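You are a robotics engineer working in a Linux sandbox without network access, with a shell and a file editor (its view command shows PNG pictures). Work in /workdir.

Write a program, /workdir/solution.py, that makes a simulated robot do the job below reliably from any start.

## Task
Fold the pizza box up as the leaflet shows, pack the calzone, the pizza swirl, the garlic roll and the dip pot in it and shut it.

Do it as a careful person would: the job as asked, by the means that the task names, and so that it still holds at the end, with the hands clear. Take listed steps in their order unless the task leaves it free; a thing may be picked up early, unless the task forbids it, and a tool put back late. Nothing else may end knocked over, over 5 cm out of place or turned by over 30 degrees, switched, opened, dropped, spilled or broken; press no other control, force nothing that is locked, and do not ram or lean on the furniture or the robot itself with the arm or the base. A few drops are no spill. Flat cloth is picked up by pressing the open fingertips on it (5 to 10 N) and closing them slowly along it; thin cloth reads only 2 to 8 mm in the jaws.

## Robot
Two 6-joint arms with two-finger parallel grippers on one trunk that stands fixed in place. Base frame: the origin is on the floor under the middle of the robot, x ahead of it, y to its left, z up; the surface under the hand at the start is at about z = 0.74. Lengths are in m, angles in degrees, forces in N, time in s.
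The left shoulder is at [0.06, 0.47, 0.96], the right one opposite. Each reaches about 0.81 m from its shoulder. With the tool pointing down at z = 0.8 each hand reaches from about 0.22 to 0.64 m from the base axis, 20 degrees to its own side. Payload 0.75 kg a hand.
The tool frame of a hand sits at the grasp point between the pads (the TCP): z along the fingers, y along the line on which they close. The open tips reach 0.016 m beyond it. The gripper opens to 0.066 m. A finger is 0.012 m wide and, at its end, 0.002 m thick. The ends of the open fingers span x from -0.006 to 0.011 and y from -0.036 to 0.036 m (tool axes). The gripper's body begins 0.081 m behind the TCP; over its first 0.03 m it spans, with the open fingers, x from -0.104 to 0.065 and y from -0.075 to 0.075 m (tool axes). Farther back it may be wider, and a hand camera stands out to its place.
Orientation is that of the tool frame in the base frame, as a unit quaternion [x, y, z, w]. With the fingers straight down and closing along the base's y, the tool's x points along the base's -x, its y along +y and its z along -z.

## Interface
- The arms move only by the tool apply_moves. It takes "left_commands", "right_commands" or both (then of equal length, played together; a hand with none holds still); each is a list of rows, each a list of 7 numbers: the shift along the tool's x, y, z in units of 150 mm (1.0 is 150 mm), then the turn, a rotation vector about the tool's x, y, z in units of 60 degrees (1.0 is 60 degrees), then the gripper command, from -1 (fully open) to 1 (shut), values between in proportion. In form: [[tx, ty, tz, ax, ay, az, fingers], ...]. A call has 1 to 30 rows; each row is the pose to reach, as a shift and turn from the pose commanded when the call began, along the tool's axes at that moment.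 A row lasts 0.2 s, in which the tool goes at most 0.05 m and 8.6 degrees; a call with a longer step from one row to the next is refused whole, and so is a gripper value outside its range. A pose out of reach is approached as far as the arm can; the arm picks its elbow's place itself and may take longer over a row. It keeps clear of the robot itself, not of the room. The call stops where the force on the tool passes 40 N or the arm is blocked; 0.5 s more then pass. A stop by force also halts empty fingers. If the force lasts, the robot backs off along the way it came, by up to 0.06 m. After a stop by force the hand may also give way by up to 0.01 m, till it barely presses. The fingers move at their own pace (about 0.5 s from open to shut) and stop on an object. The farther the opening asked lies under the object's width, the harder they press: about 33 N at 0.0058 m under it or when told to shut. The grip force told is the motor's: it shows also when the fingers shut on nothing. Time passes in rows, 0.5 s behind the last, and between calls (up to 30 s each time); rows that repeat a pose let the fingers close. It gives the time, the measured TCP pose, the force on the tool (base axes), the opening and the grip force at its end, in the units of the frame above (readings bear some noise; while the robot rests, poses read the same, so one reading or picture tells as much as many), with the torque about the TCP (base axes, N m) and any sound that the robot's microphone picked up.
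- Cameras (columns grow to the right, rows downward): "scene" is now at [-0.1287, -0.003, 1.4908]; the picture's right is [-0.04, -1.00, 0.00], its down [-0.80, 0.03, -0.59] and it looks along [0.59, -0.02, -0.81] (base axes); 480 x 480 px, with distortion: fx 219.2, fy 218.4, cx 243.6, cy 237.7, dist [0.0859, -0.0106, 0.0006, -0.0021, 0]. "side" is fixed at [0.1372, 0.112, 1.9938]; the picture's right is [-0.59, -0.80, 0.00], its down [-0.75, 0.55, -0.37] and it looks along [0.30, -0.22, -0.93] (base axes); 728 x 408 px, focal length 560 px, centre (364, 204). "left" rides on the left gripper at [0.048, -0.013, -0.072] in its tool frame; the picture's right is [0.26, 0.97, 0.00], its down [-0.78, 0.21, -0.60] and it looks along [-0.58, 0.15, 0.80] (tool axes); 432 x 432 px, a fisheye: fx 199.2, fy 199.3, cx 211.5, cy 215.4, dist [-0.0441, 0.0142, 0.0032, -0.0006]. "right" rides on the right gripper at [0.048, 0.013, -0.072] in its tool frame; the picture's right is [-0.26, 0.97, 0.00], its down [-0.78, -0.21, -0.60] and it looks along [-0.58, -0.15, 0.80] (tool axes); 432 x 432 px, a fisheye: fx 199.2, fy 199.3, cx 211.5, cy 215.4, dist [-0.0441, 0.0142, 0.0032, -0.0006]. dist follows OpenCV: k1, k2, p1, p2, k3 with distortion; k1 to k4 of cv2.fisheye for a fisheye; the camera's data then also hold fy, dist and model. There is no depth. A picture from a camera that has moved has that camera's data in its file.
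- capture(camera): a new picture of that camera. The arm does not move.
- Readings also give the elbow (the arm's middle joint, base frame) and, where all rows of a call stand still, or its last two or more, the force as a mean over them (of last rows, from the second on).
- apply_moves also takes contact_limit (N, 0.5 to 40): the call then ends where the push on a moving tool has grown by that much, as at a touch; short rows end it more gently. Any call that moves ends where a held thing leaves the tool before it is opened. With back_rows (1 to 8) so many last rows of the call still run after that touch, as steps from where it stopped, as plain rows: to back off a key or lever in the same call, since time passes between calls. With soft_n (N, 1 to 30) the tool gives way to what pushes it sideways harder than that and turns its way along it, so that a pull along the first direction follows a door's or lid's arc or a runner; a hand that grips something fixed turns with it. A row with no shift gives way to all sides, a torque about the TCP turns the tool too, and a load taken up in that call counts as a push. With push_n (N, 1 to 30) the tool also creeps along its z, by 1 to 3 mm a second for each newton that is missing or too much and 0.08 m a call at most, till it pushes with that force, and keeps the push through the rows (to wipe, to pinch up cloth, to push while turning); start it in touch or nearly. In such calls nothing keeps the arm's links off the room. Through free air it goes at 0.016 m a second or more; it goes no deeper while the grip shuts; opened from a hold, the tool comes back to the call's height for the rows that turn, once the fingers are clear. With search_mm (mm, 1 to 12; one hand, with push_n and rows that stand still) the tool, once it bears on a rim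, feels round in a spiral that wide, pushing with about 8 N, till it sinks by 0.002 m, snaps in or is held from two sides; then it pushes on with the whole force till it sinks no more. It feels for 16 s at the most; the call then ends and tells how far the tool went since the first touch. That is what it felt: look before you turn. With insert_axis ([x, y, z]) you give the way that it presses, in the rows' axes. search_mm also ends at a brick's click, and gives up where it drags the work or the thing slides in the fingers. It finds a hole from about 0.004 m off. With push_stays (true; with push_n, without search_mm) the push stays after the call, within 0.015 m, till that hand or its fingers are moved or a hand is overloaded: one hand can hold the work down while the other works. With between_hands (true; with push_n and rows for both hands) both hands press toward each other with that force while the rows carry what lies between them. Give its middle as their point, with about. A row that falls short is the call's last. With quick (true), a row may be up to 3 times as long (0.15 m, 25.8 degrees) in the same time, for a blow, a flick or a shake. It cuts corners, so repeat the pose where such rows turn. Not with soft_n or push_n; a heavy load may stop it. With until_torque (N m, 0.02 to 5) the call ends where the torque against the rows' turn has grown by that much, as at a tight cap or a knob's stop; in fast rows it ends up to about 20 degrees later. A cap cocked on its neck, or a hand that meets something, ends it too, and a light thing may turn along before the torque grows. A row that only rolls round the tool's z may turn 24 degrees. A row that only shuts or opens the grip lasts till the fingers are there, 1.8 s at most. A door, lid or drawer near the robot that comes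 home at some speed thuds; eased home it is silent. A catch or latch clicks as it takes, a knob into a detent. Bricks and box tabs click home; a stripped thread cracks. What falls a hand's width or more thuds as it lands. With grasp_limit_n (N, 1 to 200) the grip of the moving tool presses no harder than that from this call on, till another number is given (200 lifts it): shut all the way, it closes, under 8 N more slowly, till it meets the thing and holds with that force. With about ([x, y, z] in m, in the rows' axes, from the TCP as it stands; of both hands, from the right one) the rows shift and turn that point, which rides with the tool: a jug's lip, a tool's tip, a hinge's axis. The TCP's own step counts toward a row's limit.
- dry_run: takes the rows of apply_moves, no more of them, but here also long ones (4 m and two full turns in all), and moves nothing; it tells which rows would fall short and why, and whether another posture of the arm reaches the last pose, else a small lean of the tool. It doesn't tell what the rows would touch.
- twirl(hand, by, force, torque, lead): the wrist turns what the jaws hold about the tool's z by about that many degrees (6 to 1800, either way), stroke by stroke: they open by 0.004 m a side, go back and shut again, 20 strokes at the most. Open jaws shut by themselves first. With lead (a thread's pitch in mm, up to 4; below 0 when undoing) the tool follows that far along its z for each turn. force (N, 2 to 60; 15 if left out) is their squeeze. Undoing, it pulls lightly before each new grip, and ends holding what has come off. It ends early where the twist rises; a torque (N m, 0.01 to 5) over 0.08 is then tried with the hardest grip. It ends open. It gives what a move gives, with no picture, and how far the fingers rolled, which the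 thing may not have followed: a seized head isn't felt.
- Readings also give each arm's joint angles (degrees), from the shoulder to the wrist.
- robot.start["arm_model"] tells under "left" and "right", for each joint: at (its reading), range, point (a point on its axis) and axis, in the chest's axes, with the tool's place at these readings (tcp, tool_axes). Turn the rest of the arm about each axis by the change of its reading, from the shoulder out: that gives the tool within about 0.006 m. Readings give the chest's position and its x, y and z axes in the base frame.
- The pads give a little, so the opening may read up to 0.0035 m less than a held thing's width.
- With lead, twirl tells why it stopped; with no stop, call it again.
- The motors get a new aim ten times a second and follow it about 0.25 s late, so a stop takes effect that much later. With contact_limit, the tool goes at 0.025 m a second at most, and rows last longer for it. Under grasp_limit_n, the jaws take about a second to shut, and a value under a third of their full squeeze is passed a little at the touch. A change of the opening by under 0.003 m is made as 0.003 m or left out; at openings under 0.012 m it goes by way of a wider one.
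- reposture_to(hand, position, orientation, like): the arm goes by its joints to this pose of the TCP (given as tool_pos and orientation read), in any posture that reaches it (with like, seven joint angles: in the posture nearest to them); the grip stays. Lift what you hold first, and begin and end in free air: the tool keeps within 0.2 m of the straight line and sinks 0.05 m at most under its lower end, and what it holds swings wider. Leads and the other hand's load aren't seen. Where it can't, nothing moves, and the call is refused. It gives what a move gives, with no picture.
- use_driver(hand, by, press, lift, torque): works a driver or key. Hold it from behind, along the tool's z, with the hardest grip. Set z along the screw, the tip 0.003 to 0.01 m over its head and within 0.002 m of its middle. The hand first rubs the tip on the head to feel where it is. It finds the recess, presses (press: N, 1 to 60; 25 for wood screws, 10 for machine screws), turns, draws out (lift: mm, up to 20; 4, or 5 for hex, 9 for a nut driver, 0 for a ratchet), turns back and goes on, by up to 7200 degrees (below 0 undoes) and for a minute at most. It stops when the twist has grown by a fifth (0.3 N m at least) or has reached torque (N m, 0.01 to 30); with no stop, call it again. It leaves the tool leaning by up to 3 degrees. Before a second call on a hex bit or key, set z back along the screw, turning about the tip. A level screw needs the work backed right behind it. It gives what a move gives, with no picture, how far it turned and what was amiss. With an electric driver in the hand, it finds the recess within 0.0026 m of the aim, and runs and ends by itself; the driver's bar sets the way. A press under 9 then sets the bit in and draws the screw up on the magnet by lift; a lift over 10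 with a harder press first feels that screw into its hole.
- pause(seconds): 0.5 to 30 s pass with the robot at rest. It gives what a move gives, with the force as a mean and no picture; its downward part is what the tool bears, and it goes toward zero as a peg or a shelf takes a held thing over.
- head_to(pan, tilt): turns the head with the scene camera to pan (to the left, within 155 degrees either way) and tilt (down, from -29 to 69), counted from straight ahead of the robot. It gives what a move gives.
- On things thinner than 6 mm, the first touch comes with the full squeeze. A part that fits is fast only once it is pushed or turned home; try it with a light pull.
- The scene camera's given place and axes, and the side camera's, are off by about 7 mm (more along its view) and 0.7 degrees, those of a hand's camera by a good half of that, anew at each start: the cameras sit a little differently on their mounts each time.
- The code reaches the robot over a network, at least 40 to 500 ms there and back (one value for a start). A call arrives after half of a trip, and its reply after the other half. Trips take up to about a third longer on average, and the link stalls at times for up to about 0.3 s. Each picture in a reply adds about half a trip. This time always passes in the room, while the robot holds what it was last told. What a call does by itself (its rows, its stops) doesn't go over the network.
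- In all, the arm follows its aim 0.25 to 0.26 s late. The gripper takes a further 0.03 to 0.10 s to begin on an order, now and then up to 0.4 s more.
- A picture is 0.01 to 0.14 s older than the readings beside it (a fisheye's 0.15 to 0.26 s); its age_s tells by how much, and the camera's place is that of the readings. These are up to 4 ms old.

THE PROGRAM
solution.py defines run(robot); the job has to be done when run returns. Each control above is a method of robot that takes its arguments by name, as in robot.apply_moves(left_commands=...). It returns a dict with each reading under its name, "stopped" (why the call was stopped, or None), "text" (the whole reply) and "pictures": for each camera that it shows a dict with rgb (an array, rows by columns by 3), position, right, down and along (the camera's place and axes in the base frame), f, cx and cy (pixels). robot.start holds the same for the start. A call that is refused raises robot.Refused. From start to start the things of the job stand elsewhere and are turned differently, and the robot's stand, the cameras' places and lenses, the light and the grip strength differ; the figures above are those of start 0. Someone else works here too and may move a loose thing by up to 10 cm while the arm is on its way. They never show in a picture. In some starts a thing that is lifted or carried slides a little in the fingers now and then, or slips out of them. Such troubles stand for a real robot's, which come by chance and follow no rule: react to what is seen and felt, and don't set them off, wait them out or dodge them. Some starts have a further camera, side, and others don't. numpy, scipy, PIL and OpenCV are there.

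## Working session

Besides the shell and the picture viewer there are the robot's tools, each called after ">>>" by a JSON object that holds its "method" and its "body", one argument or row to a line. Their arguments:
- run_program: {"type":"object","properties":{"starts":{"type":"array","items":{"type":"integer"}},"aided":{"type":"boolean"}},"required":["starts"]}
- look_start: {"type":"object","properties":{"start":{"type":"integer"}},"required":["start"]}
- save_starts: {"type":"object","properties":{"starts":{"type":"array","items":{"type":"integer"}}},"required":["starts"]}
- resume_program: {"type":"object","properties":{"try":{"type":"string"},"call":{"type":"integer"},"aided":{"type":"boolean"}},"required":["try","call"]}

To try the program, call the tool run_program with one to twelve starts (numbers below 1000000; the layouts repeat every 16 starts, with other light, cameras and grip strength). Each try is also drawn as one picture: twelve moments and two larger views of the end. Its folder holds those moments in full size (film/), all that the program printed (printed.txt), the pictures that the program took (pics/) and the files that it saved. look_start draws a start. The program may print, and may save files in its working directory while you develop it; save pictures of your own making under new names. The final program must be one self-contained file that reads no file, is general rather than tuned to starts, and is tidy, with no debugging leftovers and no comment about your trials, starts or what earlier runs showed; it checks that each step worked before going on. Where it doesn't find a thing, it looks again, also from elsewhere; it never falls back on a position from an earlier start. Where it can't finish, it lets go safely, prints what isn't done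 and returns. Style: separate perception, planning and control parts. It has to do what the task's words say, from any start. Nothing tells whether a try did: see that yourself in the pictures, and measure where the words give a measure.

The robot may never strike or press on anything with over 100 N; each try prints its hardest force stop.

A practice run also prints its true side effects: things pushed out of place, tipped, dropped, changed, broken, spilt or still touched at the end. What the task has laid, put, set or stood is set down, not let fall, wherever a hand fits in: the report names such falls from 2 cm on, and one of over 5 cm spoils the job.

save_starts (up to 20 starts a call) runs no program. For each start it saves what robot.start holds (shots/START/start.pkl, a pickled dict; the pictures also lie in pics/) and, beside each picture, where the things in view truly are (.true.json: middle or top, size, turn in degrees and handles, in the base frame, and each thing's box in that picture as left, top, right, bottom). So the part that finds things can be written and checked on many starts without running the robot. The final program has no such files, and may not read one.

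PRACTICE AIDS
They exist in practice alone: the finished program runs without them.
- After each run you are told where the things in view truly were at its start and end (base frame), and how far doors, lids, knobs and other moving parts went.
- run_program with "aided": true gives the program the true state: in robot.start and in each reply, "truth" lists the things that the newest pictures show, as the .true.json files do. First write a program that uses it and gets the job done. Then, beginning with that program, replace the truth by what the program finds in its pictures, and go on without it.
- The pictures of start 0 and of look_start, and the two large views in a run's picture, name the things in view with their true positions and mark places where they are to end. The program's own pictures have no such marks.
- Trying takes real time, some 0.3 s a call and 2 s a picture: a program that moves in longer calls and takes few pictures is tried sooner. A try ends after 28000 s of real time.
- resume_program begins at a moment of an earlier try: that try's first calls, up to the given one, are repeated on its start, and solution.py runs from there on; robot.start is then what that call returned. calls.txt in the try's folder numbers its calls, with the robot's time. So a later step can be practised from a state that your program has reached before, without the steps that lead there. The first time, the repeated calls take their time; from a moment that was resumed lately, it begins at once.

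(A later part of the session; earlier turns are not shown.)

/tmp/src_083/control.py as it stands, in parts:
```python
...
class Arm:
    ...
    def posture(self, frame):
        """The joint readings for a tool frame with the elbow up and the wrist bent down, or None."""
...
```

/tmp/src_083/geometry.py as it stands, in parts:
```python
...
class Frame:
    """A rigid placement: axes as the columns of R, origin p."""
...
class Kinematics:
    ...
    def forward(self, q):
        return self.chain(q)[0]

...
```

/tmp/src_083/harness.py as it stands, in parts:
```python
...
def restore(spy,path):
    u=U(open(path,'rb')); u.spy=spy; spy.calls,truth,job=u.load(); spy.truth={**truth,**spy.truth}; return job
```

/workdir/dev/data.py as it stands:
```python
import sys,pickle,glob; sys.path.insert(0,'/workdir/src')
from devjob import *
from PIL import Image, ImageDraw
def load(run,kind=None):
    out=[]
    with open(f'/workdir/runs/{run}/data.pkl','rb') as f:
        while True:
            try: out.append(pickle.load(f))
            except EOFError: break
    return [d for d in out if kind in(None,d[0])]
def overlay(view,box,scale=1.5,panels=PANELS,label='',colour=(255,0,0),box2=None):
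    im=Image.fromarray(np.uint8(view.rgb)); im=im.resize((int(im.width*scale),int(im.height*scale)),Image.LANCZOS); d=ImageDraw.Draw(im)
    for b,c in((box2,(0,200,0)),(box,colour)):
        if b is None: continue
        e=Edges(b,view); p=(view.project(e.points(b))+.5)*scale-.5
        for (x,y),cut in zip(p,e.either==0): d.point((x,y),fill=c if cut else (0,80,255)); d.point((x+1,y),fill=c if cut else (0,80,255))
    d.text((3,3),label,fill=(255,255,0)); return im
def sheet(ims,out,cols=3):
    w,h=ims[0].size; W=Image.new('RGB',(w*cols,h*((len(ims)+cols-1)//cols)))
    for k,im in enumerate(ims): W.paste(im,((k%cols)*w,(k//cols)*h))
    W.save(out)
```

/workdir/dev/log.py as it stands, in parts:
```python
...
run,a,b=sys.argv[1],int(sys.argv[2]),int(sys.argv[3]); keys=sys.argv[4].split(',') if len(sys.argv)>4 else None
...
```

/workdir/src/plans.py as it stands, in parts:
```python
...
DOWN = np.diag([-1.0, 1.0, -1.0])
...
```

View /workdir/runs/085_start74/film.png

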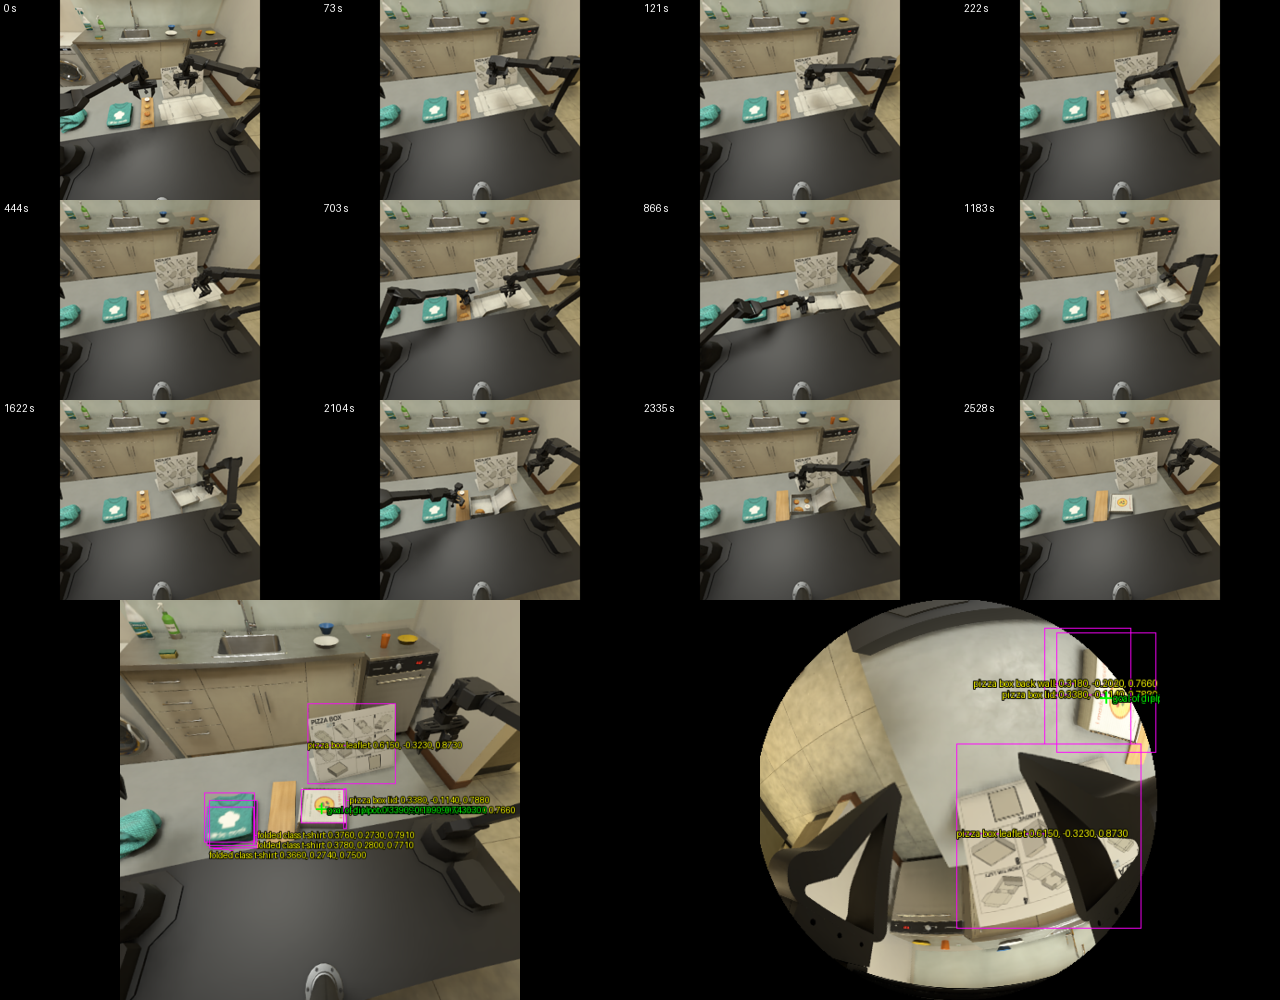

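```bash
cd /workdir; grep -l LOST runs/*/printed.txt | tr '\n' ' '; echo; grep -c "station Packing" runs/08[345]*/detail.txt | tr '\n' ' '; echo; cat /tmp/body.py; grep -h "TEXT.*short\|TEXT.*reach" runs/08[45]*/detail.txt | cut -c1-150; tail -3 runs/085_start74/calls.txt
```

```text
runs/065_start42/printed.txt runs/065_start45/printed.txt runs/083_start49/printed.txt runs/084_start64/printed.txt runs/084_start77/printed.txt runs/085_start74/printed.txt 
runs/083_start49/detail.txt:1 runs/083_start51/detail.txt:0 runs/083_start52/detail.txt:1 runs/083_start54/detail.txt:1 runs/083_start55/detail.txt:1 runs/083_start57/detail.txt:1 runs/083_start58/detail.txt:0 runs/083_start59/detail.txt:1 runs/084_start64/detail.txt:1 runs/084_start66/detail.txt:1 runs/084_start67/detail.txt:1 runs/084_start69/detail.txt:1 runs/084_start72/detail.txt:1 runs/084_start74/detail.txt:0 runs/084_start76/detail.txt:1 runs/084_start77/detail.txt:1 runs/084_start78/detail.txt:1 runs/084_start79/detail.txt:0 runs/085_start74/detail.txt:8 runs/085_start79/detail.txt:1 runs/085_start81/detail.txt:1 runs/085_start83/detail.txt:1 runs/085_start84/detail.txt:1 runs/085_start86/detail.txt:1 runs/085_start87/detail.txt:1 runs/085_start89/detail.txt:1 runs/085_start90/detail.txt:0 runs/085_start91/detail.txt:1 
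import pickle,sys,glob,re
sys.path.insert(0,'/workdir/src')
from harness import *
from plans import *
np.set_printoptions(precision=0,suppress=True,linewidth=200)
def rd(r,h): return Frame(Rotation.from_quat(r[h+'_orientation']).as_matrix(),1000*np.array(r[h+'_tool_pos']))
D=[]
for f in sorted(glob.glob('/workdir/runs/0[78]*/log.pkl')):
    try: L=pickle.load(open(f,'rb'))
    except Exception: continue
    C=None; h='right'
    for c,n,k,r in L:
        if h+'_tool_pos' not in r: continue
        if C is None: C=rd(r,h)
        if n=='reposture_to' and k['hand']==h: C=Frame(Rotation.from_quat(k['orientation']).as_matrix(),1000*np.array(k['position']))
        if h+'_commands' in k:
            W=np.array(k[h+'_commands']); F=[C@Frame(turn(60*w[3:6]),150*w[:3]) for w in W]
            m=re.search(r"right hand out of reach.*row (\d+) \(row \d+: (.*?); short by ([\d.]+) m and ([\d.]+)",r['text'])
            last=int(m[1]) if m else len(W)
            if not r.get('stopped'):
                for i in range(last):
                    hit=bool(m and i==last-1 and 'body' in m[2])
                    if F[i].p[0]<330 or hit: D.append((f.split('/')[-2],c,i,F[i],(1-W[i,6])*33,hit,1000*float(m[3]) if hit else 0,1000*r[h+'_grip_width'],r[h+'_joint angles']))
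            C=rd(r,h) if r.get('stopped') else F[last-1]
pickle.dump(D,open('/tmp/body.pkl','wb'))
for d in D:
    if d[5]: print(d[0],d[1],d[2],d[3].p,'y',100*d[3].R[:,1],'z',100*d[3].R[:,2],'w %.0f/%.0f'%(d[4],d[7]),'short',d[6])
print(len(D))
255 TEXT right hand out of reach, approached as far as the arm can: row 3 (row 3: the arm would meet the robot's body; 
256 TEXT right hand out of reach, approached as far as the arm can: row 1 (row 1: the arm would meet the robot's body; 
260 TEXT right hand out of reach, approached as far as the arm can: row 1 (row 1: the arm would meet the robot's body; 
432 TEXT right hand out of reach, approached as far as the arm can: row 2 (row 2: the arm would meet the robot's body; 
433 TEXT right hand out of reach, approached as far as the arm can: row 1 (row 1: the arm would meet the robot's body; 
434 TEXT right hand out of reach, approached as far as the arm can: row 1 (row 1: the arm would meet the robot's body; 
494 TEXT right hand out of reach, approached as far as the arm can: row 1 (row 1: the arm would meet the robot's body; 
502 TEXT right hand out of reach, approached as far as the arm can: row 1 (row 1: the arm would meet the robot's body; 
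510 TEXT right hand out of reach, approached as far as the arm can: row 1 (row 1: the arm would meet the robot's body; 
826 TEXT right hand out of reach, approached as far as the arm can: row 1 (row 1: the arm can't take that pose from thi
733 TEXT right hand out of reach, approached as far as the arm can: row 1 (row 1: the arm can't take that pose from thi
764 TEXT right hand out of reach, approached as far as the arm can: row 1 (row 1: the arm can't take that pose from thi
790 TEXT right hand out of reach, approached as far as the arm can: row 1 (row 1: the arm can't take that pose from thi
1169 TEXT right hand out of reach, approached as far as the arm can: row 1 (row 1: the arm can't take that pose from thi
218 TEXT right hand out of reach, approached as far as the arm can: row 1 (row 1: the arm can't take that pose from thi
243 TEXT right hand out of reach, approached as far as the arm can: row 1 (row 1: the arm can't take that pose from thi
271 TEXT right hand out of reach, approached as far as the arm can: row 1 (row 1: the arm can't take that pose from thi
301 TEXT right hand out of reach, approached as far as the arm can: row 1 (row 1: the arm can't take that pose from thi
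328 TEXT right hand out of reach, approached as far as the arm can: row 1 (row 1: the arm can't take that pose from thi
353 TEXT right hand out of reach, approached as far as the arm can: row 1 (row 1: the arm can't take that pose from thi
380 TEXT right hand out of reach, approached as far as the arm can: row 1 (row 1: the arm can't take that pose from thi
405 TEXT right hand out of reach, approached as far as the arm can: row 1 (row 1: the arm can't take that pose from thi
433 TEXT right hand out of reach, approached as far as the arm can: row 1 (row 1: the arm can't take that pose from thi
462 TEXT right hand out of reach, approached as far as the arm can: row 1 (row 1: the arm can't take that pose from thi
493 TEXT right hand out of reach, approached as far as the arm can: row 1 (row 1: the arm can't take that pose from thi
397 TEXT right hand out of reach, approached as far as the arm can: row 1 (row 1: the arm would meet the robot's body; 
262 TEXT right hand out of reach, approached as far as the arm can: row 5 (row 5: the arm would meet the robot's body; 
263 TEXT right hand out of reach, approached as far as the arm can: row 1 (row 1: the arm would meet the robot's body; 
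264 TEXT right hand out of reach, approached as far as the arm can: row 1 (row 1: the arm would meet the robot's body; 
266 TEXT right hand out of reach, approached as far as the arm can: row 2 (row 2: the arm would meet the robot's body; 
267 TEXT right hand out of reach, approached as far as the arm can: row 1 (row 1: the arm would meet the robot's body; 
287 TEXT right hand out of reach, approached as far as the arm can: row 4 (row 4: the arm would meet the robot's body; 
301 TEXT right hand out of reach, approached as far as the arm can: row 4 (row 4: the arm would meet the robot's body; 
315 TEXT right hand out of reach, approached as far as the arm can: row 4 (row 4: the arm would meet the robot's body; 
1383 2525.1 s apply_moves
1384 2527.8 s apply_moves
1385 2527.9 s capture
```

```bash
cd /workdir; cat > /tmp/off.py <<'E'
import sys; sys.path.insert(0,'/workdir/dev')
from data import *
class S(Spy):
    def __init__(s): s.truth={}; s.calls=0
np.set_printoptions(precision=0)
for p in sorted(glob.glob('/workdir/runs/08[345]*/ck_1.pkl')):
    j=restore(S(),p); out=[]
    for a,ys in((j.right,(-100,-250,-380)),(j.left,(60,-120))):
        for y in ys:
            f=Frame(DOWN,[240,y,TABLE+60]); q=a.posture(f)
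            out.append(a.kin.forward(q).p-f.p if q is not None else None)
    print(p.split('/')[-2],*out)
E
python /tmp/off.py; python /tmp/body.py | tail -32; python dev/log.py 085_start74 390 400
```

```text
078_start10 218 0 [ 238. -354.  744.] y [-100.   -5.   -1.] z [   1.   -1. -100.] w 40/42 short 6.0
078_start10 222 0 [ 230. -356.  743.] y [-100.   -6.    1.] z [  -1.   -2. -100.] w 40/49 short 5.0
078_start10 230 3 [ 246. -346.  764.] y [-100.   -8.   -4.] z [   4.    1. -100.] w 66/66 short 4.0
078_start10 233 0 [ 253. -343.  760.] y [-100.   -7.   -6.] z [   6.    2. -100.] w 66/66 short 4.0
078_start10 234 0 [ 251. -342.  756.] y [-99.  -9.  -5.] z [   5.    1. -100.] w 66/66 short 5.0
078_start10 235 0 [ 251. -341.  752.] y [-99.  -9.  -6.] z [   5.    1. -100.] w 66/66 short 4.0
078_start10 236 2 [ 243. -346.  747.] y [-100.   -7.   -3.] z [   3.   -0. -100.] w 66/66 short 11.0
078_start10 237 0 [ 239. -349.  745.] y [-100.   -7.   -1.] z [   1.   -1. -100.] w 40/48 short 6.0
081_start13 273 1 [ 255. -167.  758.] y [-100.    3.   -7.] z [   7.    0. -100.] w 66/66 short 3.0
081_start13 311 3 [ 259. -164.  761.] y [-100.    4.   -8.] z [   8.    1. -100.] w 66/66 short 3.0
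081_start13 346 0 [ 256. -169.  765.] y [-100.    4.   -8.] z [   8.    1. -100.] w 66/66 short 4.0
081_start13 381 0 [ 256. -170.  767.] y [-100.    3.   -8.] z [   8.    1. -100.] w 66/66 short 4.0
081_start13 422 1 [ 259. -175.  762.] y [-100.    4.   -8.] z [   9.    1. -100.] w 66/66 short 3.0
084_start72 255 2 [ 250. -208.  743.] y [-100.   -8.   -3.] z [   3.   -2. -100.] w 66/66 short 4.0
084_start72 256 0 [ 246. -213.  738.] y [-100.   -7.   -1.] z [   1.   -3. -100.] w 40/62 short 9.0
084_start72 260 0 [ 243. -214.  741.] y [-100.   -7.   -1.] z [   2.   -3. -100.] w 40/61 short 5.0
084_start74 432 1 [213. -93. 787.] y [-77. -64.   1.] z [  -2.    1. -100.] w 24/24 short 10.0
084_start74 433 0 [212. -93. 778.] y [-76. -64.  -0.] z [  -0.    1. -100.] w 24/24 short 10.0
084_start74 434 0 [212. -94. 769.] y [-77. -64.  -0.] z [   0.    1. -100.] w 24/24 short 9.0
084_start74 494 0 [ 212. -300.  840.] y [-99.  12.   0.] z [ -2. -15. -99.] w 45/45 short 15.0
084_start74 502 0 [ 210. -300.  839.] y [-99.  12.   0.] z [ -2. -15. -99.] w 45/46 short 16.0
084_start74 510 0 [ 209. -300.  839.] y [-99.  12.   0.] z [ -2. -15. -99.] w 46/46 short 15.0
085_start74 397 0 [ 210. -100.  799.] y [-81. -59.   0.] z [  -1.    2. -100.] w 24/24 short 4.0
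085_start90 262 4 [ 234. -371.  768.] y [-100.    8.   -4.] z [   4.   -0. -100.] w 66/66 short 22.0
085_start90 263 0 [ 228. -370.  747.] y [-100.    8.   -5.] z [   5.    0. -100.] w 66/66 short 22.0
085_start90 264 0 [ 219. -369.  727.] y [-100.    9.   -4.] z [   4.    2. -100.] w 66/66 short 22.0
085_start90 266 1 [ 206. -370.  713.] y [-100.    9.   -4.] z [   5.    5. -100.] w 66/66 short 26.0
085_start90 267 0 [ 188. -370.  683.] y [-99.  13.  -2.] z [   3.    9. -100.] w 66/66 short 37.0
085_start90 287 3 [ 236. -372.  790.] y [-100.    6.   -4.] z [   4.   -0. -100.] w 66/66 short 13.0
085_start90 301 3 [ 238. -371.  789.] y [-100.    6.   -5.] z [   5.   -0. -100.] w 66/66 short 8.0
085_start90 315 3 [ 239. -370.  791.] y [-100.    6.   -5.] z [   5.    0. -100.] w 66/66 short 5.0
46366
390 r22 210,-98,134 F-4,-8,-0 w24/0 c-1,2,0 nS=91 fS=88 nFE=-30 fFE=-10 nBE=84 fBE=84 box=340,-216,742,y7,t0 
391 pause0.5 
393 r1 210,-97,134 F-4,-7,-0 w24/0 c0,2,0 
394 r4 211,-96,73 F1,1,3 w24/0 c-3,-2,-3 
395 r2 208,-97,73 F2,9,-4 w24/0 c1,-1,6 
396 r2 209,-97,75 F-1,2,-5 w24/0 c2,3,8 
397 r3 211,-95,68 F0,1,3 w24/0 c-1,-4,-21 
398 l4 387,-19,17 F0,-0,0 w0/24 c0,0,0 
399 l6 386,9,100 F7,-8,-4 w0/24 c2,2,9 box=340,-216,741,y7,t0 
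400 r4 211,-98,69 F-1,-3,-2 w24/0 c0,2,-12 Traceback (most recent call last):
  File "/tmp/off.py", line 8, in <module>
    for a,ys in((j.right,(-100,-250,-380)),(j.left,(60,-120))):
                 ^^^^^^^
AttributeError: 'tuple' object has no attribute 'right'
```

```bash
cd /workdir; sed -i 's/j=restore(S(),p);/j=restore(S(),p)[0];/' /tmp/off.py; python /tmp/off.py
```

```text
083_start49 [0. 5. 0.] [2. 5. 0.] [4. 3. 0.] [1. 4. 2.] None
083_start51 [-1.  2.  1.] [-1.  2.  1.] [0. 2. 1.] [-1.  8.  3.] None
083_start52 [ 0. -3.  1.] [-1. -3.  1.] [-2. -2.  0.] [-1.  1.  0.] None
083_start54 [ 2. -4.  2.] [ 0. -4.  1.] [-2. -3.  1.] [ -1. -13.  -0.] None
083_start55 [ 1. -2.  1.] [ 0. -2.  1.] [-1. -1.  1.] [-1. -7.  1.] None
083_start57 [1. 1. 0.] [2. 1. 0.] [2. 0. 1.] [-0. -3.  0.] None
083_start58 [-2.  5.  1.] [-0.  5.  1.] [2. 4. 0.] [1. 7. 4.] None
083_start59 [1. 0. 1.] [ 1. -0.  1.] [ 1. -1.  0.] [ 0. -8. -1.] None
084_start64 [-1.  2.  1.] [0. 2. 1.] [1. 1. 1.] [ 1.  4. -0.] None
084_start66 [2. 0. 1.] [1. 0. 1.] [1. 0. 0.] [ 0. -3.  1.] None
084_start67 [-1.  2.  2.] [-0.  3.  1.] [1. 3. 1.] [-1.  8.  4.] None
084_start69 [  0. -11.   0.] [-4. -9.  0.] [-9. -5.  0.] [-5. -6.  2.] None
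084_start72 [ 2.  4. -1.] [ 3.  3. -1.] [ 4.  1. -1.] [ 1. -6.  2.] None
084_start74 [-4.  5.  1.] [-2.  5.  1.] [1. 4. 0.] [2. 7. 2.] None
084_start76 [1. 4. 1.] [2. 3. 1.] [3. 2. 0.] [ 2. -5.  1.] None
084_start77 [ 2. -0.  2.] [1. 0. 1.] [1. 1. 1.] [-0.  0.  2.] None
084_start78 [-2.  7.  2.] [-0.  6.  1.] [3. 5. 1.] [2. 9. 3.] None
084_start79 [ 3.  3. -0.] [ 4.  2. -0.] [4. 0. 0.] [ 0. -4.  3.] None
085_start74 [-4.  5.  1.] [-1.  5.  0.] [1. 4. 0.] [3. 6. 2.] None
085_start79 [ 3.  3. -0.] [4. 2. 0.] [4. 0. 0.] [ 0. -4.  3.] None
085_start81 [0. 5. 0.] [2. 4. 0.] [3. 3. 0.] [1. 5. 2.] None
085_start83 [-2.  3.  2.] [-1.  3.  1.] [1. 3. 1.] [-0.  8.  4.] None
085_start84 [-3. -2.  1.] [-3. -2.  1.] [-3. -1.  0.] [-1.  2. -0.] None
085_start86 [ 3. -5.  1.] [ 0. -4.  1.] [-2. -3.  0.] [ -2. -12.  -0.] None
085_start87 [ 2. -3.  1.] [ 0. -2.  0.] [-1. -1.  0.] [-1. -6.  1.] None
085_start89 [ 2.  1. -0.] [3. 1. 0.] [ 3. -1.  0.] [-1. -4.  1.] None
085_start90 [-2.  5.  0.] [-0.  4.  0.] [2. 4. 0.] [2. 7. 3.] None
085_start91 [ 1. -0.  1.] [ 1. -1.  1.] [ 1. -1.  1.] [ 0. -8. -1.] None
```

```bash
cd /workdir; cat src/vision.py
```

```text
from box import *

# ---------------------------------------------------------------------------
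# Perception: pictures, and the box's edges in them
# ---------------------------------------------------------------------------

SPACING, DOUBT, SHARP = 5.0, 0.2, 50.0


def stated_frame(picture):
    axes = Rotation.from_matrix(np.array([picture[key] for key in ("right", "down", "along")]).T).as_matrix()
    return Frame(axes, 1000 * np.array(picture["position"]))


def nudge(values):
    """A small correction from three shifts and three turns."""
    return Frame(turn(values[3:6]), values[:3])


class View:
    """A picture and its camera's frame: x to the right, y down, z along the line of sight."""

    def __init__(self, picture, frame):
        self.picture, self.frame = picture, frame
        self.rgb = np.asarray(picture["rgb"], np.float32)
        grey = self.rgb.mean(2)
        dark = cv2.morphologyEx(np.uint8(grey < 0.38 * np.percentile(grey, 92)), cv2.MORPH_OPEN, np.ones((5, 5)))
        self.usable = 1.0 - cv2.dilate(dark, np.ones((7, 7)))
        self.shade = np.log(self.rgb @ np.float32([0, 0.35, 0.65]) + 20)
        self.slopes = {}

    def project(self, points, frame=None):
        frame, lens = frame or self.frame, self.picture
        x, y, z = np.moveaxis((points - frame.p) @ frame.R, -1, 0)
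        k = list(lens.get("dist", [])) + [0] * 5
        if lens.get("model") == "fisheye":
            radius = np.hypot(x, y) + 1e-9
            angle = np.minimum(np.arctan2(radius, z), 1.7)
            a2 = angle * angle
            scale = angle * (1 + a2 * (k[0] + a2 * (k[1] + a2 * (k[2] + a2 * k[3])))) / radius
            x, y = x * scale, y * scale
        else:
            x, y = x / np.maximum(z, 1), y / np.maximum(z, 1)
            r2 = np.minimum(x * x + y * y, 4)
            scale = 1 + r2 * (k[0] + r2 * (k[1] + r2 * k[4]))
            x, y = (x * scale + 2 * k[2] * x * y + k[3] * (r2 + 2 * x * x),
                    y * scale + 2 * k[3] * x * y + k[2] * (r2 + 2 * y * y))
        return np.stack([lens["f"] * x + lens["cx"], lens.get("fy", lens["f"]) * y + lens["cy"]], -1)

    @staticmethod
    def at(image, pixels):
        """The image's values at a two-dimensional array of pixels; zero outside it."""
        return cv2.remap(image.astype(np.float32, copy=False), pixels.astype(np.float32), None, cv2.INTER_LINEAR)

    def darkening(self, pixels, normals, blur):
        """How fast the picture darkens along the normals, and how fast it changes across them."""
        if blur not in self.slopes:
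            smooth = cv2.GaussianBlur(self.shade, (0, 0), blur)
            self.slopes[blur] = np.dstack([g * self.usable * blur for g in np.gradient(smooth)[::-1]])
        slope = self.at(self.slopes[blur], pixels)
        return (-slope[..., 0] * normals[..., 0] - slope[..., 1] * normals[..., 1],
                np.abs(slope[..., 0] * normals[..., 1] - slope[..., 1] * normals[..., 0]))

    def from_above(self, xs, ys, height=0.0):
        """A level plane as seen in this picture, x along the rows: colours, and where they can be used."""
        pixels = self.project(np.stack(np.meshgrid(xs, ys, [TABLE + height], indexing="ij"), -1)[:, :, 0])
        return self.at(self.rgb, pixels), self.at(self.usable, pixels) > 0.99


def inside(outline, points):
    """Which of the points lie within a polygon."""
    a = np.asarray(outline, float)
    b = np.roll(a, -1, 0)
    x, y = points[..., :1], points[..., 1:2]
    crossing = a[:, 0] + (y - a[:, 1]) * (b[:, 0] - a[:, 0]) / (b[:, 1] - a[:, 1] + 1e-12)
    return (((a[:, 1] > y) != (b[:, 1] > y)) & (x < crossing)).sum(-1) % 2 == 1


def outline_samples():
    """Points round every panel of the blank: its number, the point, the outward direction and the crease, if on one."""
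    samples = []
    for number, (name, panel) in enumerate(PANELS.items()):
        joined = {other: other for other in PANELS if PANELS[other].parent == name}
        joined |= {panel.parent: name} if panel.parent else {}
        corners = np.array(panel.outline, float)
        for a, b in zip(corners, np.roll(corners, -1, 0)):
            count = int(norm(b - a) / SPACING)
            for point in np.linspace(a, b, 2 * count + 1)[1::2]:
                out = unit([b[1] - a[1], a[0] - b[0]])
                out = -out if inside(corners, point + 0.5 * out) else out
                crease = [c for other, c in joined.items() if inside(PANELS[other].outline, point + 0.5 * out)]
                samples.append((number, [*point, 0], [*out, 0], crease[0] if crease else ""))
    return [np.array(column) for column in zip(*samples)]


def placed(box, panels, flat):
    """Where points of the flat blank are now, each on the panel with the given number."""
    frames = box.placements().values()
    R, p = np.array([frame.R for frame in frames]), np.array([frame.p for frame in frames])
    return np.einsum("nij,nj->ni", R[panels], flat) + p[panels]


class Edges:
    """The edges of a box's known panels that a camera can see.

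    Their normals point to the side that should be darker: off a flat panel, into a raised one.
    `either` is the weight of the opposite contrast.
    """

    PANEL, POINT, OUT, CREASE = outline_samples()

    def __init__(self, box, view, without=()):
        frames, names = box.placements(), box.known()
        known = np.isin(list(PANELS), names)
        creases = [name for name in names[1:] if box.angles[name] > SHARP and name not in without]
        chosen = known[self.PANEL] & np.isin(self.CREASE, [""] + creases)
        self.panel, self.flat, out, cut = self.PANEL[chosen], self.POINT[chosen], self.OUT[chosen], self.CREASE[chosen] == ""
        eyes = np.array([frame.inverse()(view.frame.p) for frame in frames.values()])
        raised = np.array([frame.R[2, 2] < 0.9 for frame in frames.values()])[self.panel]
        inner = eyes[self.panel, 2] > CARD / 2
        rim = raised & (cut | ~inner) & (((eyes[self.panel] - self.flat) * out).sum(1) > 0)
        self.flat[:, 2] = CARD * (inner != rim)
        self.flat[inner & ~cut] -= CARD / 2 * out[inner & ~cut]
        self.either = 0.7 * (raised | ~cut)
        darker = np.where(rim[:, None], np.outer(2 * inner - 1, Z), out * (1 - 2 * raised[:, None]))
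        points = self.points(box)
        pixels = view.project(points)
        along, inward = (view.project(self.points(box, way)) - pixels for way in (np.cross(out, Z), darker))
        self.scale = np.linalg.norm(along, axis=1)
        normals = along[:, ::-1] * [1, -1] / (self.scale[:, None] + 1e-9)
        self.normals = normals * np.where((normals * inward).sum(1, keepdims=True) < 0, -1, 1)
        seen = self.scale > 0.08
        for number in np.flatnonzero(known):
            frame, outline = frames[list(PANELS)[number]], list(PANELS.values())[number].outline
            start, ends = eyes[number] - Z * CARD / 2, (points - frame.p) @ frame.R - Z * CARD / 2
            behind = np.flatnonzero((start[2] * ends[:, 2] < 0) & (self.panel != number))
            share = start[2] / (start[2] - ends[behind, 2:])
            seen[behind] &= ~inside(outline, start + share * (ends[behind] - start))
        self.keep(seen)

    def keep(self, chosen):
        for key in ("panel", "flat", "either", "normals", "scale"):
            setattr(self, key, getattr(self, key)[chosen])
        return self

    def points(self, box, offset=0.0):
        return placed(box, self.panel, self.flat + offset)

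    def evidence(self, view, pixels, blur, spin=0.0):
        """How far the picture speaks for or against each edge at these pixels (one row per guess)."""
        along, across = view.darkening(pixels, self.normals @ turn(Z * spin)[:2, :2], blur)
        strength = np.maximum(np.maximum(along, -self.either * along) - across, 0)
        return strength / (strength + 0.03) - DOUBT * view.at(view.usable, pixels)

    def shares(self, pixels):
        """Edges that fall on the same line of the picture share its evidence."""
        i, j = cKDTree(pixels).query_pairs(7, output_type="ndarray").T
        apart, normals = pixels[j] - pixels[i], self.normals[i]
        across, along = (apart * normals).sum(1), apart[:, 0] * normals[:, 1] - apart[:, 1] * normals[:, 0]
        same = ((np.abs(across) < 2) & (np.abs(along) < SPACING / 2 * self.scale[i])
                & (np.abs((normals * self.normals[j]).sum(1)) > 0.9))
        return 1 / (1 + np.bincount(np.r_[i[same], j[same]], minlength=len(pixels)))

    def match(self, view, pixels, reach):
        """Where each edge is found within `reach` pixels, and whether it is found at all."""
        offsets = np.arange(-reach - 0.5, reach + 0.6, 0.5)
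        rows = pixels[None] + offsets[:, None, None] * self.normals
        along, across = view.darkening(rows, self.normals, 0.8)
        strength = np.maximum(along, -self.either * along)
        peaks = (strength[1:-1] >= strength[:-2]) & (strength[1:-1] > strength[2:]) & (strength > across)[1:-1]
        merit = peaks * np.minimum(strength[1:-1], 0.08) * np.exp(-(offsets[1:-1, None] / reach) ** 2)
        best, column = 1 + merit.argmax(0), np.arange(len(pixels))
        before, peak, after = (strength[best + i, column] for i in (-1, 0, 1))
        shift = offsets[best] + 0.25 * (before - after) / np.minimum(before - 2 * peak + after, -1e-9)
        found = (merit.max(0) > 0) & (peak > 0.012)
        return pixels + np.where(found, shift, 0)[:, None] * self.normals, found


def solve(residuals, start, spread, rounds=4, centre=None, softness=0.6):
    """Robust Gauss-Newton on pixel residuals, with a prior of the given spread about `centre`."""
    values, spread = np.array(start, float), np.asarray(spread, float)
    centre = np.array(start if centre is None else centre, float)
    for _ in range(rounds):
        errors = residuals(values)
        J = np.stack([(residuals(values + step) - errors) * 1e3 for step in np.diag(spread) * 1e-3], 1)
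        change = np.zeros(len(values))
        for _ in range(6):
            weights = 1 / (1 + ((errors + J @ change) / softness) ** 2)
            change = -np.linalg.solve(J.T @ (J * weights[:, None]) + np.eye(len(values)),
                                      J.T @ (weights * errors) + (values - centre) / spread)
        values = values + change * spread
    return values


def likely_places(box, views, reach, spin, step, count):
    """The box moved to where its edges fit best, within `reach` millimetres and `spin` degrees; the best first."""
    grid = np.arange(-reach, reach + step / 2, step)
    shifts = np.stack(np.meshgrid(grid, grid, [0]), -1).reshape(-1, 1, 3)
    turns = np.linspace(-spin, spin, 1 + 2 * math.ceil(spin / step * 2.5))
    scores, pivot = np.zeros((len(turns), len(shifts))), None
    for view in views:
        edges = Edges(box, view)
        if len(edges.panel):
            edges.keep(slice(None, None, 1 + len(edges.panel) // 300))
            points, blur = edges.points(box), max(1.0, round(0.7 * step * np.median(edges.scale)))
            pivot = np.average(points, 0, edges.scale ** 2) if pivot is None else pivot
            for i, angle in enumerate(turns):
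                pixels = view.project(Frame.about(pivot, Z * angle)(points) + shifts)
                scores[i] += edges.evidence(view, pixels, blur, angle).sum(1)
    if pivot is None:
        return [box]
    cube = scores.reshape(len(turns), len(grid), -1)
    peaks = np.flatnonzero(cube == maximum_filter(cube, 3))
    return [replace(box, frame=(Frame.about(pivot, Z * turns[i]) @ box.frame).shifted(shifts[j, 0]))
            for i, j in zip(*np.unravel_index(peaks[np.argsort(-scores.flat[peaks])[:count]], scores.shape))]


def search_place(box, views, reach, spin, step):
    return likely_places(box, views, reach, spin, step, 1)[0]


def merit(box, views, without=()):
    """How well a box explains the pictures, leaving out the lines of some creases."""
    total = 0.0
    for view in views:
        edges = Edges(box, view, without)
        if len(edges.panel):
            pixels = view.project(edges.points(box))
            total += edges.evidence(view, pixels[None], 1.0)[0] @ edges.shares(pixels)
    return total


def refine(box, views, creases=(), reaches=(3, 2, 1.5)):
    """The box with its place and the named creases fitted to the edges nearby."""
    def changed(values):
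        guess = box.folded(**{name: box.angle(name) + value for name, value in zip(creases, values[3:])})
        return replace(guess, frame=box.frame @ Frame(turn(Z * values[2]), [*values[:2], 0]))

    def residuals(values):
        guess = changed(values)
        return np.concatenate([((view.project(edges.points(guess)) - found) * edges.normals).sum(1)
                               for view, edges, found in matches])

    values = np.zeros(3 + len(creases))
    for reach in reaches:
        matches = [(view, *matched(changed(values), view, reach)) for view in views]
        values = solve(residuals, values, [10, 10, 3] + [2] * len(creases), 2, 0 * values, reach / 3)
    return changed(values)


def matched(box, view, reach):
    """The box's edges that are found in a view, and the pixels where they are."""
    edges = Edges(box, view)
    if not len(edges.panel):
        return edges, np.zeros((0, 2))
    pixels, found = edges.match(view, view.project(edges.points(box)), reach)
    return edges.keep(found), pixels[found]


def support(box, views):
    """How many points of the box's edges are in sight, and the share of them that the pictures confirm."""
    hits = [np.zeros(0, bool)]
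    for view in views:
        edges = Edges(box, view)
        if len(edges.panel):
            pixels = view.project(edges.points(box))
            hits.append(edges.match(view, pixels, 1.5)[1][view.at(view.usable, pixels[None])[0] > 0.99])
    hits = np.concatenate(hits)
    return len(hits), hits.sum() / max(len(hits), 1)


def find_blank(view):
    """The flat blank, wherever it lies in front of the robot."""
    guesses = [search_place(Box(Frame(turn(Z * yaw), [380, -170, TABLE])), [view], 220, 15, 10) for yaw in (-30, 0, 30)]
    fits = [refine(search_place(guess, [view], 12, 4, 3), [view], reaches=(2.5, 1.5)) for guess in guesses]
    return max(fits, key=lambda box: np.prod(support(box, [view])))


def likely_folds(box, views, name, without):
    """The box with one unsure crease at each angle that fits better than its neighbours, and how well."""
    guesses = [box.folded(**{name: angle}) for angle in np.arange(box.unsure[name][0], box.unsure[name][1] + 1, 3)]
    merits = [merit(guess, views, without) - 0.03 * abs(guess.angle(name) - box.angle(name)) for guess in guesses]
    return [(value, guess) for value, top, guess in zip(merits, maximum_filter(merits, 3), guesses) if value == top]


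def locate(box, views, wide):
    """The box at the place where its known panels fit best."""
    places = [box] + likely_places(box, views, *((120, 24, 8) if wide else (32, 6, 4)), 4)
    places = [refine(search_place(place, views, 6, 2, 1.5), views) for place in places]
    return max(places, key=lambda place: merit(place, views) - 0.1 * norm(place.place - box.place))


def track(box, views, wide=False):
    """The box as the pictures show it, with its unsure creases settled, or None.

    An unsure lid may hide the known panels, so the box is then also sought in the shape that it is believed to have.
    """
    believed = [locate(replace(box, unsure={}), views, wide)] if "lid" in box.unsure else []
    guesses = [locate(box, views, wide)] + [box.at(guess.place) for guess in believed]
    without = [part for name, span in box.unsure.items() if span[0] <= SHARP for part in (CURL if name == "curl" else [name])]
    for name in sorted(box.unsure, key=lambda name: list(PANELS).index(CURL[0] if name == "curl" else name)):
        folds = [fold for guess in guesses for fold in likely_folds(guess, views, name, without)]
        guesses = [guess for _, guess in sorted(folds, key=lambda fold: -fold[0])[:4]]
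    fits = [refine(guess, views, list(box.unsure), (2, 1.5)) for guess in guesses + believed]
    best = max(fits, key=lambda fit: merit(fit, views, without))
    count, share = support(best, views)
    return best if count > 50 and share > 0.62 else None
```

```bash
cd /workdir; cat src/box.py; awk '$1>=389 && $1<=424' runs/085_start74/detail.txt | cut -c1-200
```

```text
from geometry import *

# ---------------------------------------------------------------------------
# The box. Its frame has its origin on the table under the middle of the base,
# x towards the far side wall and y towards the front wall.
# ---------------------------------------------------------------------------

CARD = 3.0
CURL = ("wall top", "inner wall")
SIDES = ("far side", "near side")
EARS = ("near back ear", "far back ear", "near front ear", "far front ear")


def mirrored(outline):
    return [(-x, y) for x, y in outline][::-1]


def symmetric(half):
    return half + mirrored(half)


@dataclass
class Panel:
    """A panel of the flat blank: where it hinges, which way and how far it extends, its outline."""

    parent: str | None
    hinge: tuple
    outward: tuple
    length: float
    outline: list


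def blank_panels():
    side = [(91.5, -93), (139.6, -93), (139.6, 93), (91.5, 93)]
    front_ear = [(94.3, 93), (138.2, 93), (138.2, 133), (128, 152), (94.3, 152)]
    back_ear = [(94.3, -147), (128, -147), (138.2, -129), (138.2, -93), (94.3, -93)]
    wing = [(86.2, -321), (126, -306), (126, -193), (120, -178), (112, -166), (103, -156.5), (94, -151), (86.2, -149)]
    inner = [(87.5, 151.3), (87, 198.5), (67, 198.5), (66, 201.2), (35, 201.2), (34, 198.5)]
    panels = {
        "base": Panel(None, (0, 0), (1, 0), 0, symmetric([(91.5, -96.5), (91.5, 96.5)])),
        "front wall": Panel("base", (0, 96.5), (0, 1), 48.2, symmetric([(92.5, 96.5), (92.5, 144.7)])),
        "wall top": Panel("front wall", (0, 144.7), (0, 1), 6.6, symmetric([(89, 144.7), (89, 151.3)])),
        "inner wall": Panel("wall top", (0, 151.3), (0, 1), 47.2, symmetric(inner)),
        "back wall": Panel("base", (0, -96.5), (0, -1), 47.5, symmetric([(91.5, -144), (91.5, -96.5)])),
        "lid": Panel("back wall", (0, -144), (0, -1), 184, symmetric([(86.2, -328), (86.2, -144)])),
        "flap": Panel("lid", (0, -328), (0, -1), 39, symmetric([(69, -367), (81, -328)])),
    }
    for end, s, shape in (("far", 1, list), ("near", -1, mirrored)):
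        panels[f"{end} side"] = Panel("base", (s * 91.5, 0), (s, 0), 48.1, shape(side))
        panels[f"{end} front ear"] = Panel(f"{end} side", (s * 116, 93), (0, 1), 59, shape(front_ear))
        panels[f"{end} back ear"] = Panel(f"{end} side", (s * 116, -93), (0, -1), 54, shape(back_ear))
        panels[f"{end} wing"] = Panel("lid", (s * 86.2, -250), (s, 0), 39.8, shape(wing))
    return panels


PANELS = blank_panels()


@dataclass
class Box:
    """Where the box is and how far each crease is folded; `unsure` holds the span of each angle that has to be seen again."""

    frame: Frame
    angles: dict = field(default_factory=lambda: {name: 0.0 for name in PANELS if name != "base"})
    unsure: dict = field(default_factory=dict)

    def placements(self):
        """For each panel, the frame that carries points of the flat blank to their present places."""
        frames = {"base": self.frame}
        for name, panel in PANELS.items():
            if panel.parent:
                axis = np.array([panel.outward[1], -panel.outward[0], 0.0])
                frames[name] = frames[panel.parent] @ Frame.about(np.array([*panel.hinge, CARD / 2]), axis * self.angles[name])
        return frames

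    def crease(self, name):
        """Frame in the middle of a crease: x along the unfolded panel, z off its parent's inner face."""
        panel = PANELS[name]
        outward = np.array([*panel.outward, 0.0])
        local = Frame(np.c_[outward, np.cross(Z, outward), Z], [*panel.hinge, CARD / 2])
        return self.placements()[panel.parent] @ local

    def folded(self, **angles):
        """The box with these angles known; the curl is that of the wall top and the inner wall alike."""
        angles = {name.replace("_", " "): angle for name, angle in angles.items()}
        angles |= dict.fromkeys(CURL, angles.pop("curl")) if "curl" in angles else {}
        settled = set(angles) | ({"curl"} if CURL[0] in angles else set())
        return Box(self.frame, self.angles | angles, {name: span for name, span in self.unsure.items() if name not in settled})

    def loosened(self, spans):
        return replace(self, unsure=self.unsure | spans)

    def angle(self, name):
        return np.mean([self.angles[part] for part in CURL]) if name == "curl" else self.angles[name]

    def raised(self):
        """How far the lid has turned from lying open on the table."""
        return self.angles["back wall"] + self.angles["lid"]

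    def known(self):
        """The panels that hang on no unsure crease."""
        names = ["base"]
        for name, panel in PANELS.items():
            if panel.parent in names and ("curl" if name in CURL else name) not in self.unsure:
                names.append(name)
        return names

    @property
    def yaw(self):
        return self.frame.yaw

    @property
    def place(self):
        return np.array([*self.frame.p[:2], self.yaw])

    def at(self, place):
        return replace(self, frame=Frame(turn(Z * place[2]), [*place[:2], TABLE]))
389 t742 look 1 at [ 340. -216.    7.] moved [-0.2  4.7  1.2] err [ 0.4 -5.5 -0.7] fBE 84(-1) 
389 t742 nS=91 fS=88 nFE=-30 fFE=-10 nBE=84 fBE=84 box 340 -216 742 yaw 7 tilt 0
389 t742 done turn in the far back ear
392 t750 look 1 at [ 340.  -216.     6.9] moved [-0.4  5.5  0.6] err [ 0.5 -4.  -0.2] nFE -30(+3) 
397 TEXT right hand out of reach, approached as far as the arm can: row 1 (row 1: the arm would meet the robot's body; 
397 t756 FAIL turn in the near front ear the right arm fell short ['turn_ear', 'reach', 'move'] nS=91 fS=88 nFE=-30 fFE=-10 nBE=84 fBE=84 box 340 -216 742 yaw 7 tilt 0
411 t790 look 2 at [ 340.  -216.     6.9] moved [-0.5  4.   0.2] err [-0.5 -3.8 -0.7] nFE -30(+122) BAD
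415 t802 look 1 at [ 340.  -216.     6.9] moved [0.5 3.8 0.7] err [ 0.6 -4.4 -0.7] 
424 t819 look 1 at [ 340.  -217.     6.9] moved [-0.6  3.4  0.7] err [ 1.1 -3.7 -0.6] nFE -30(+124) BAD
424 t819 nS=91 fS=88 nFE=-30 fFE=-10 nBE=84 fBE=84 box 340 -217 742 yaw 7 tilt 0
424 t819 done turn in the near front ear
424 t819 station Ear [ 341.1 -220.7    6.3] -> [ 313. -347.   -8.]
```

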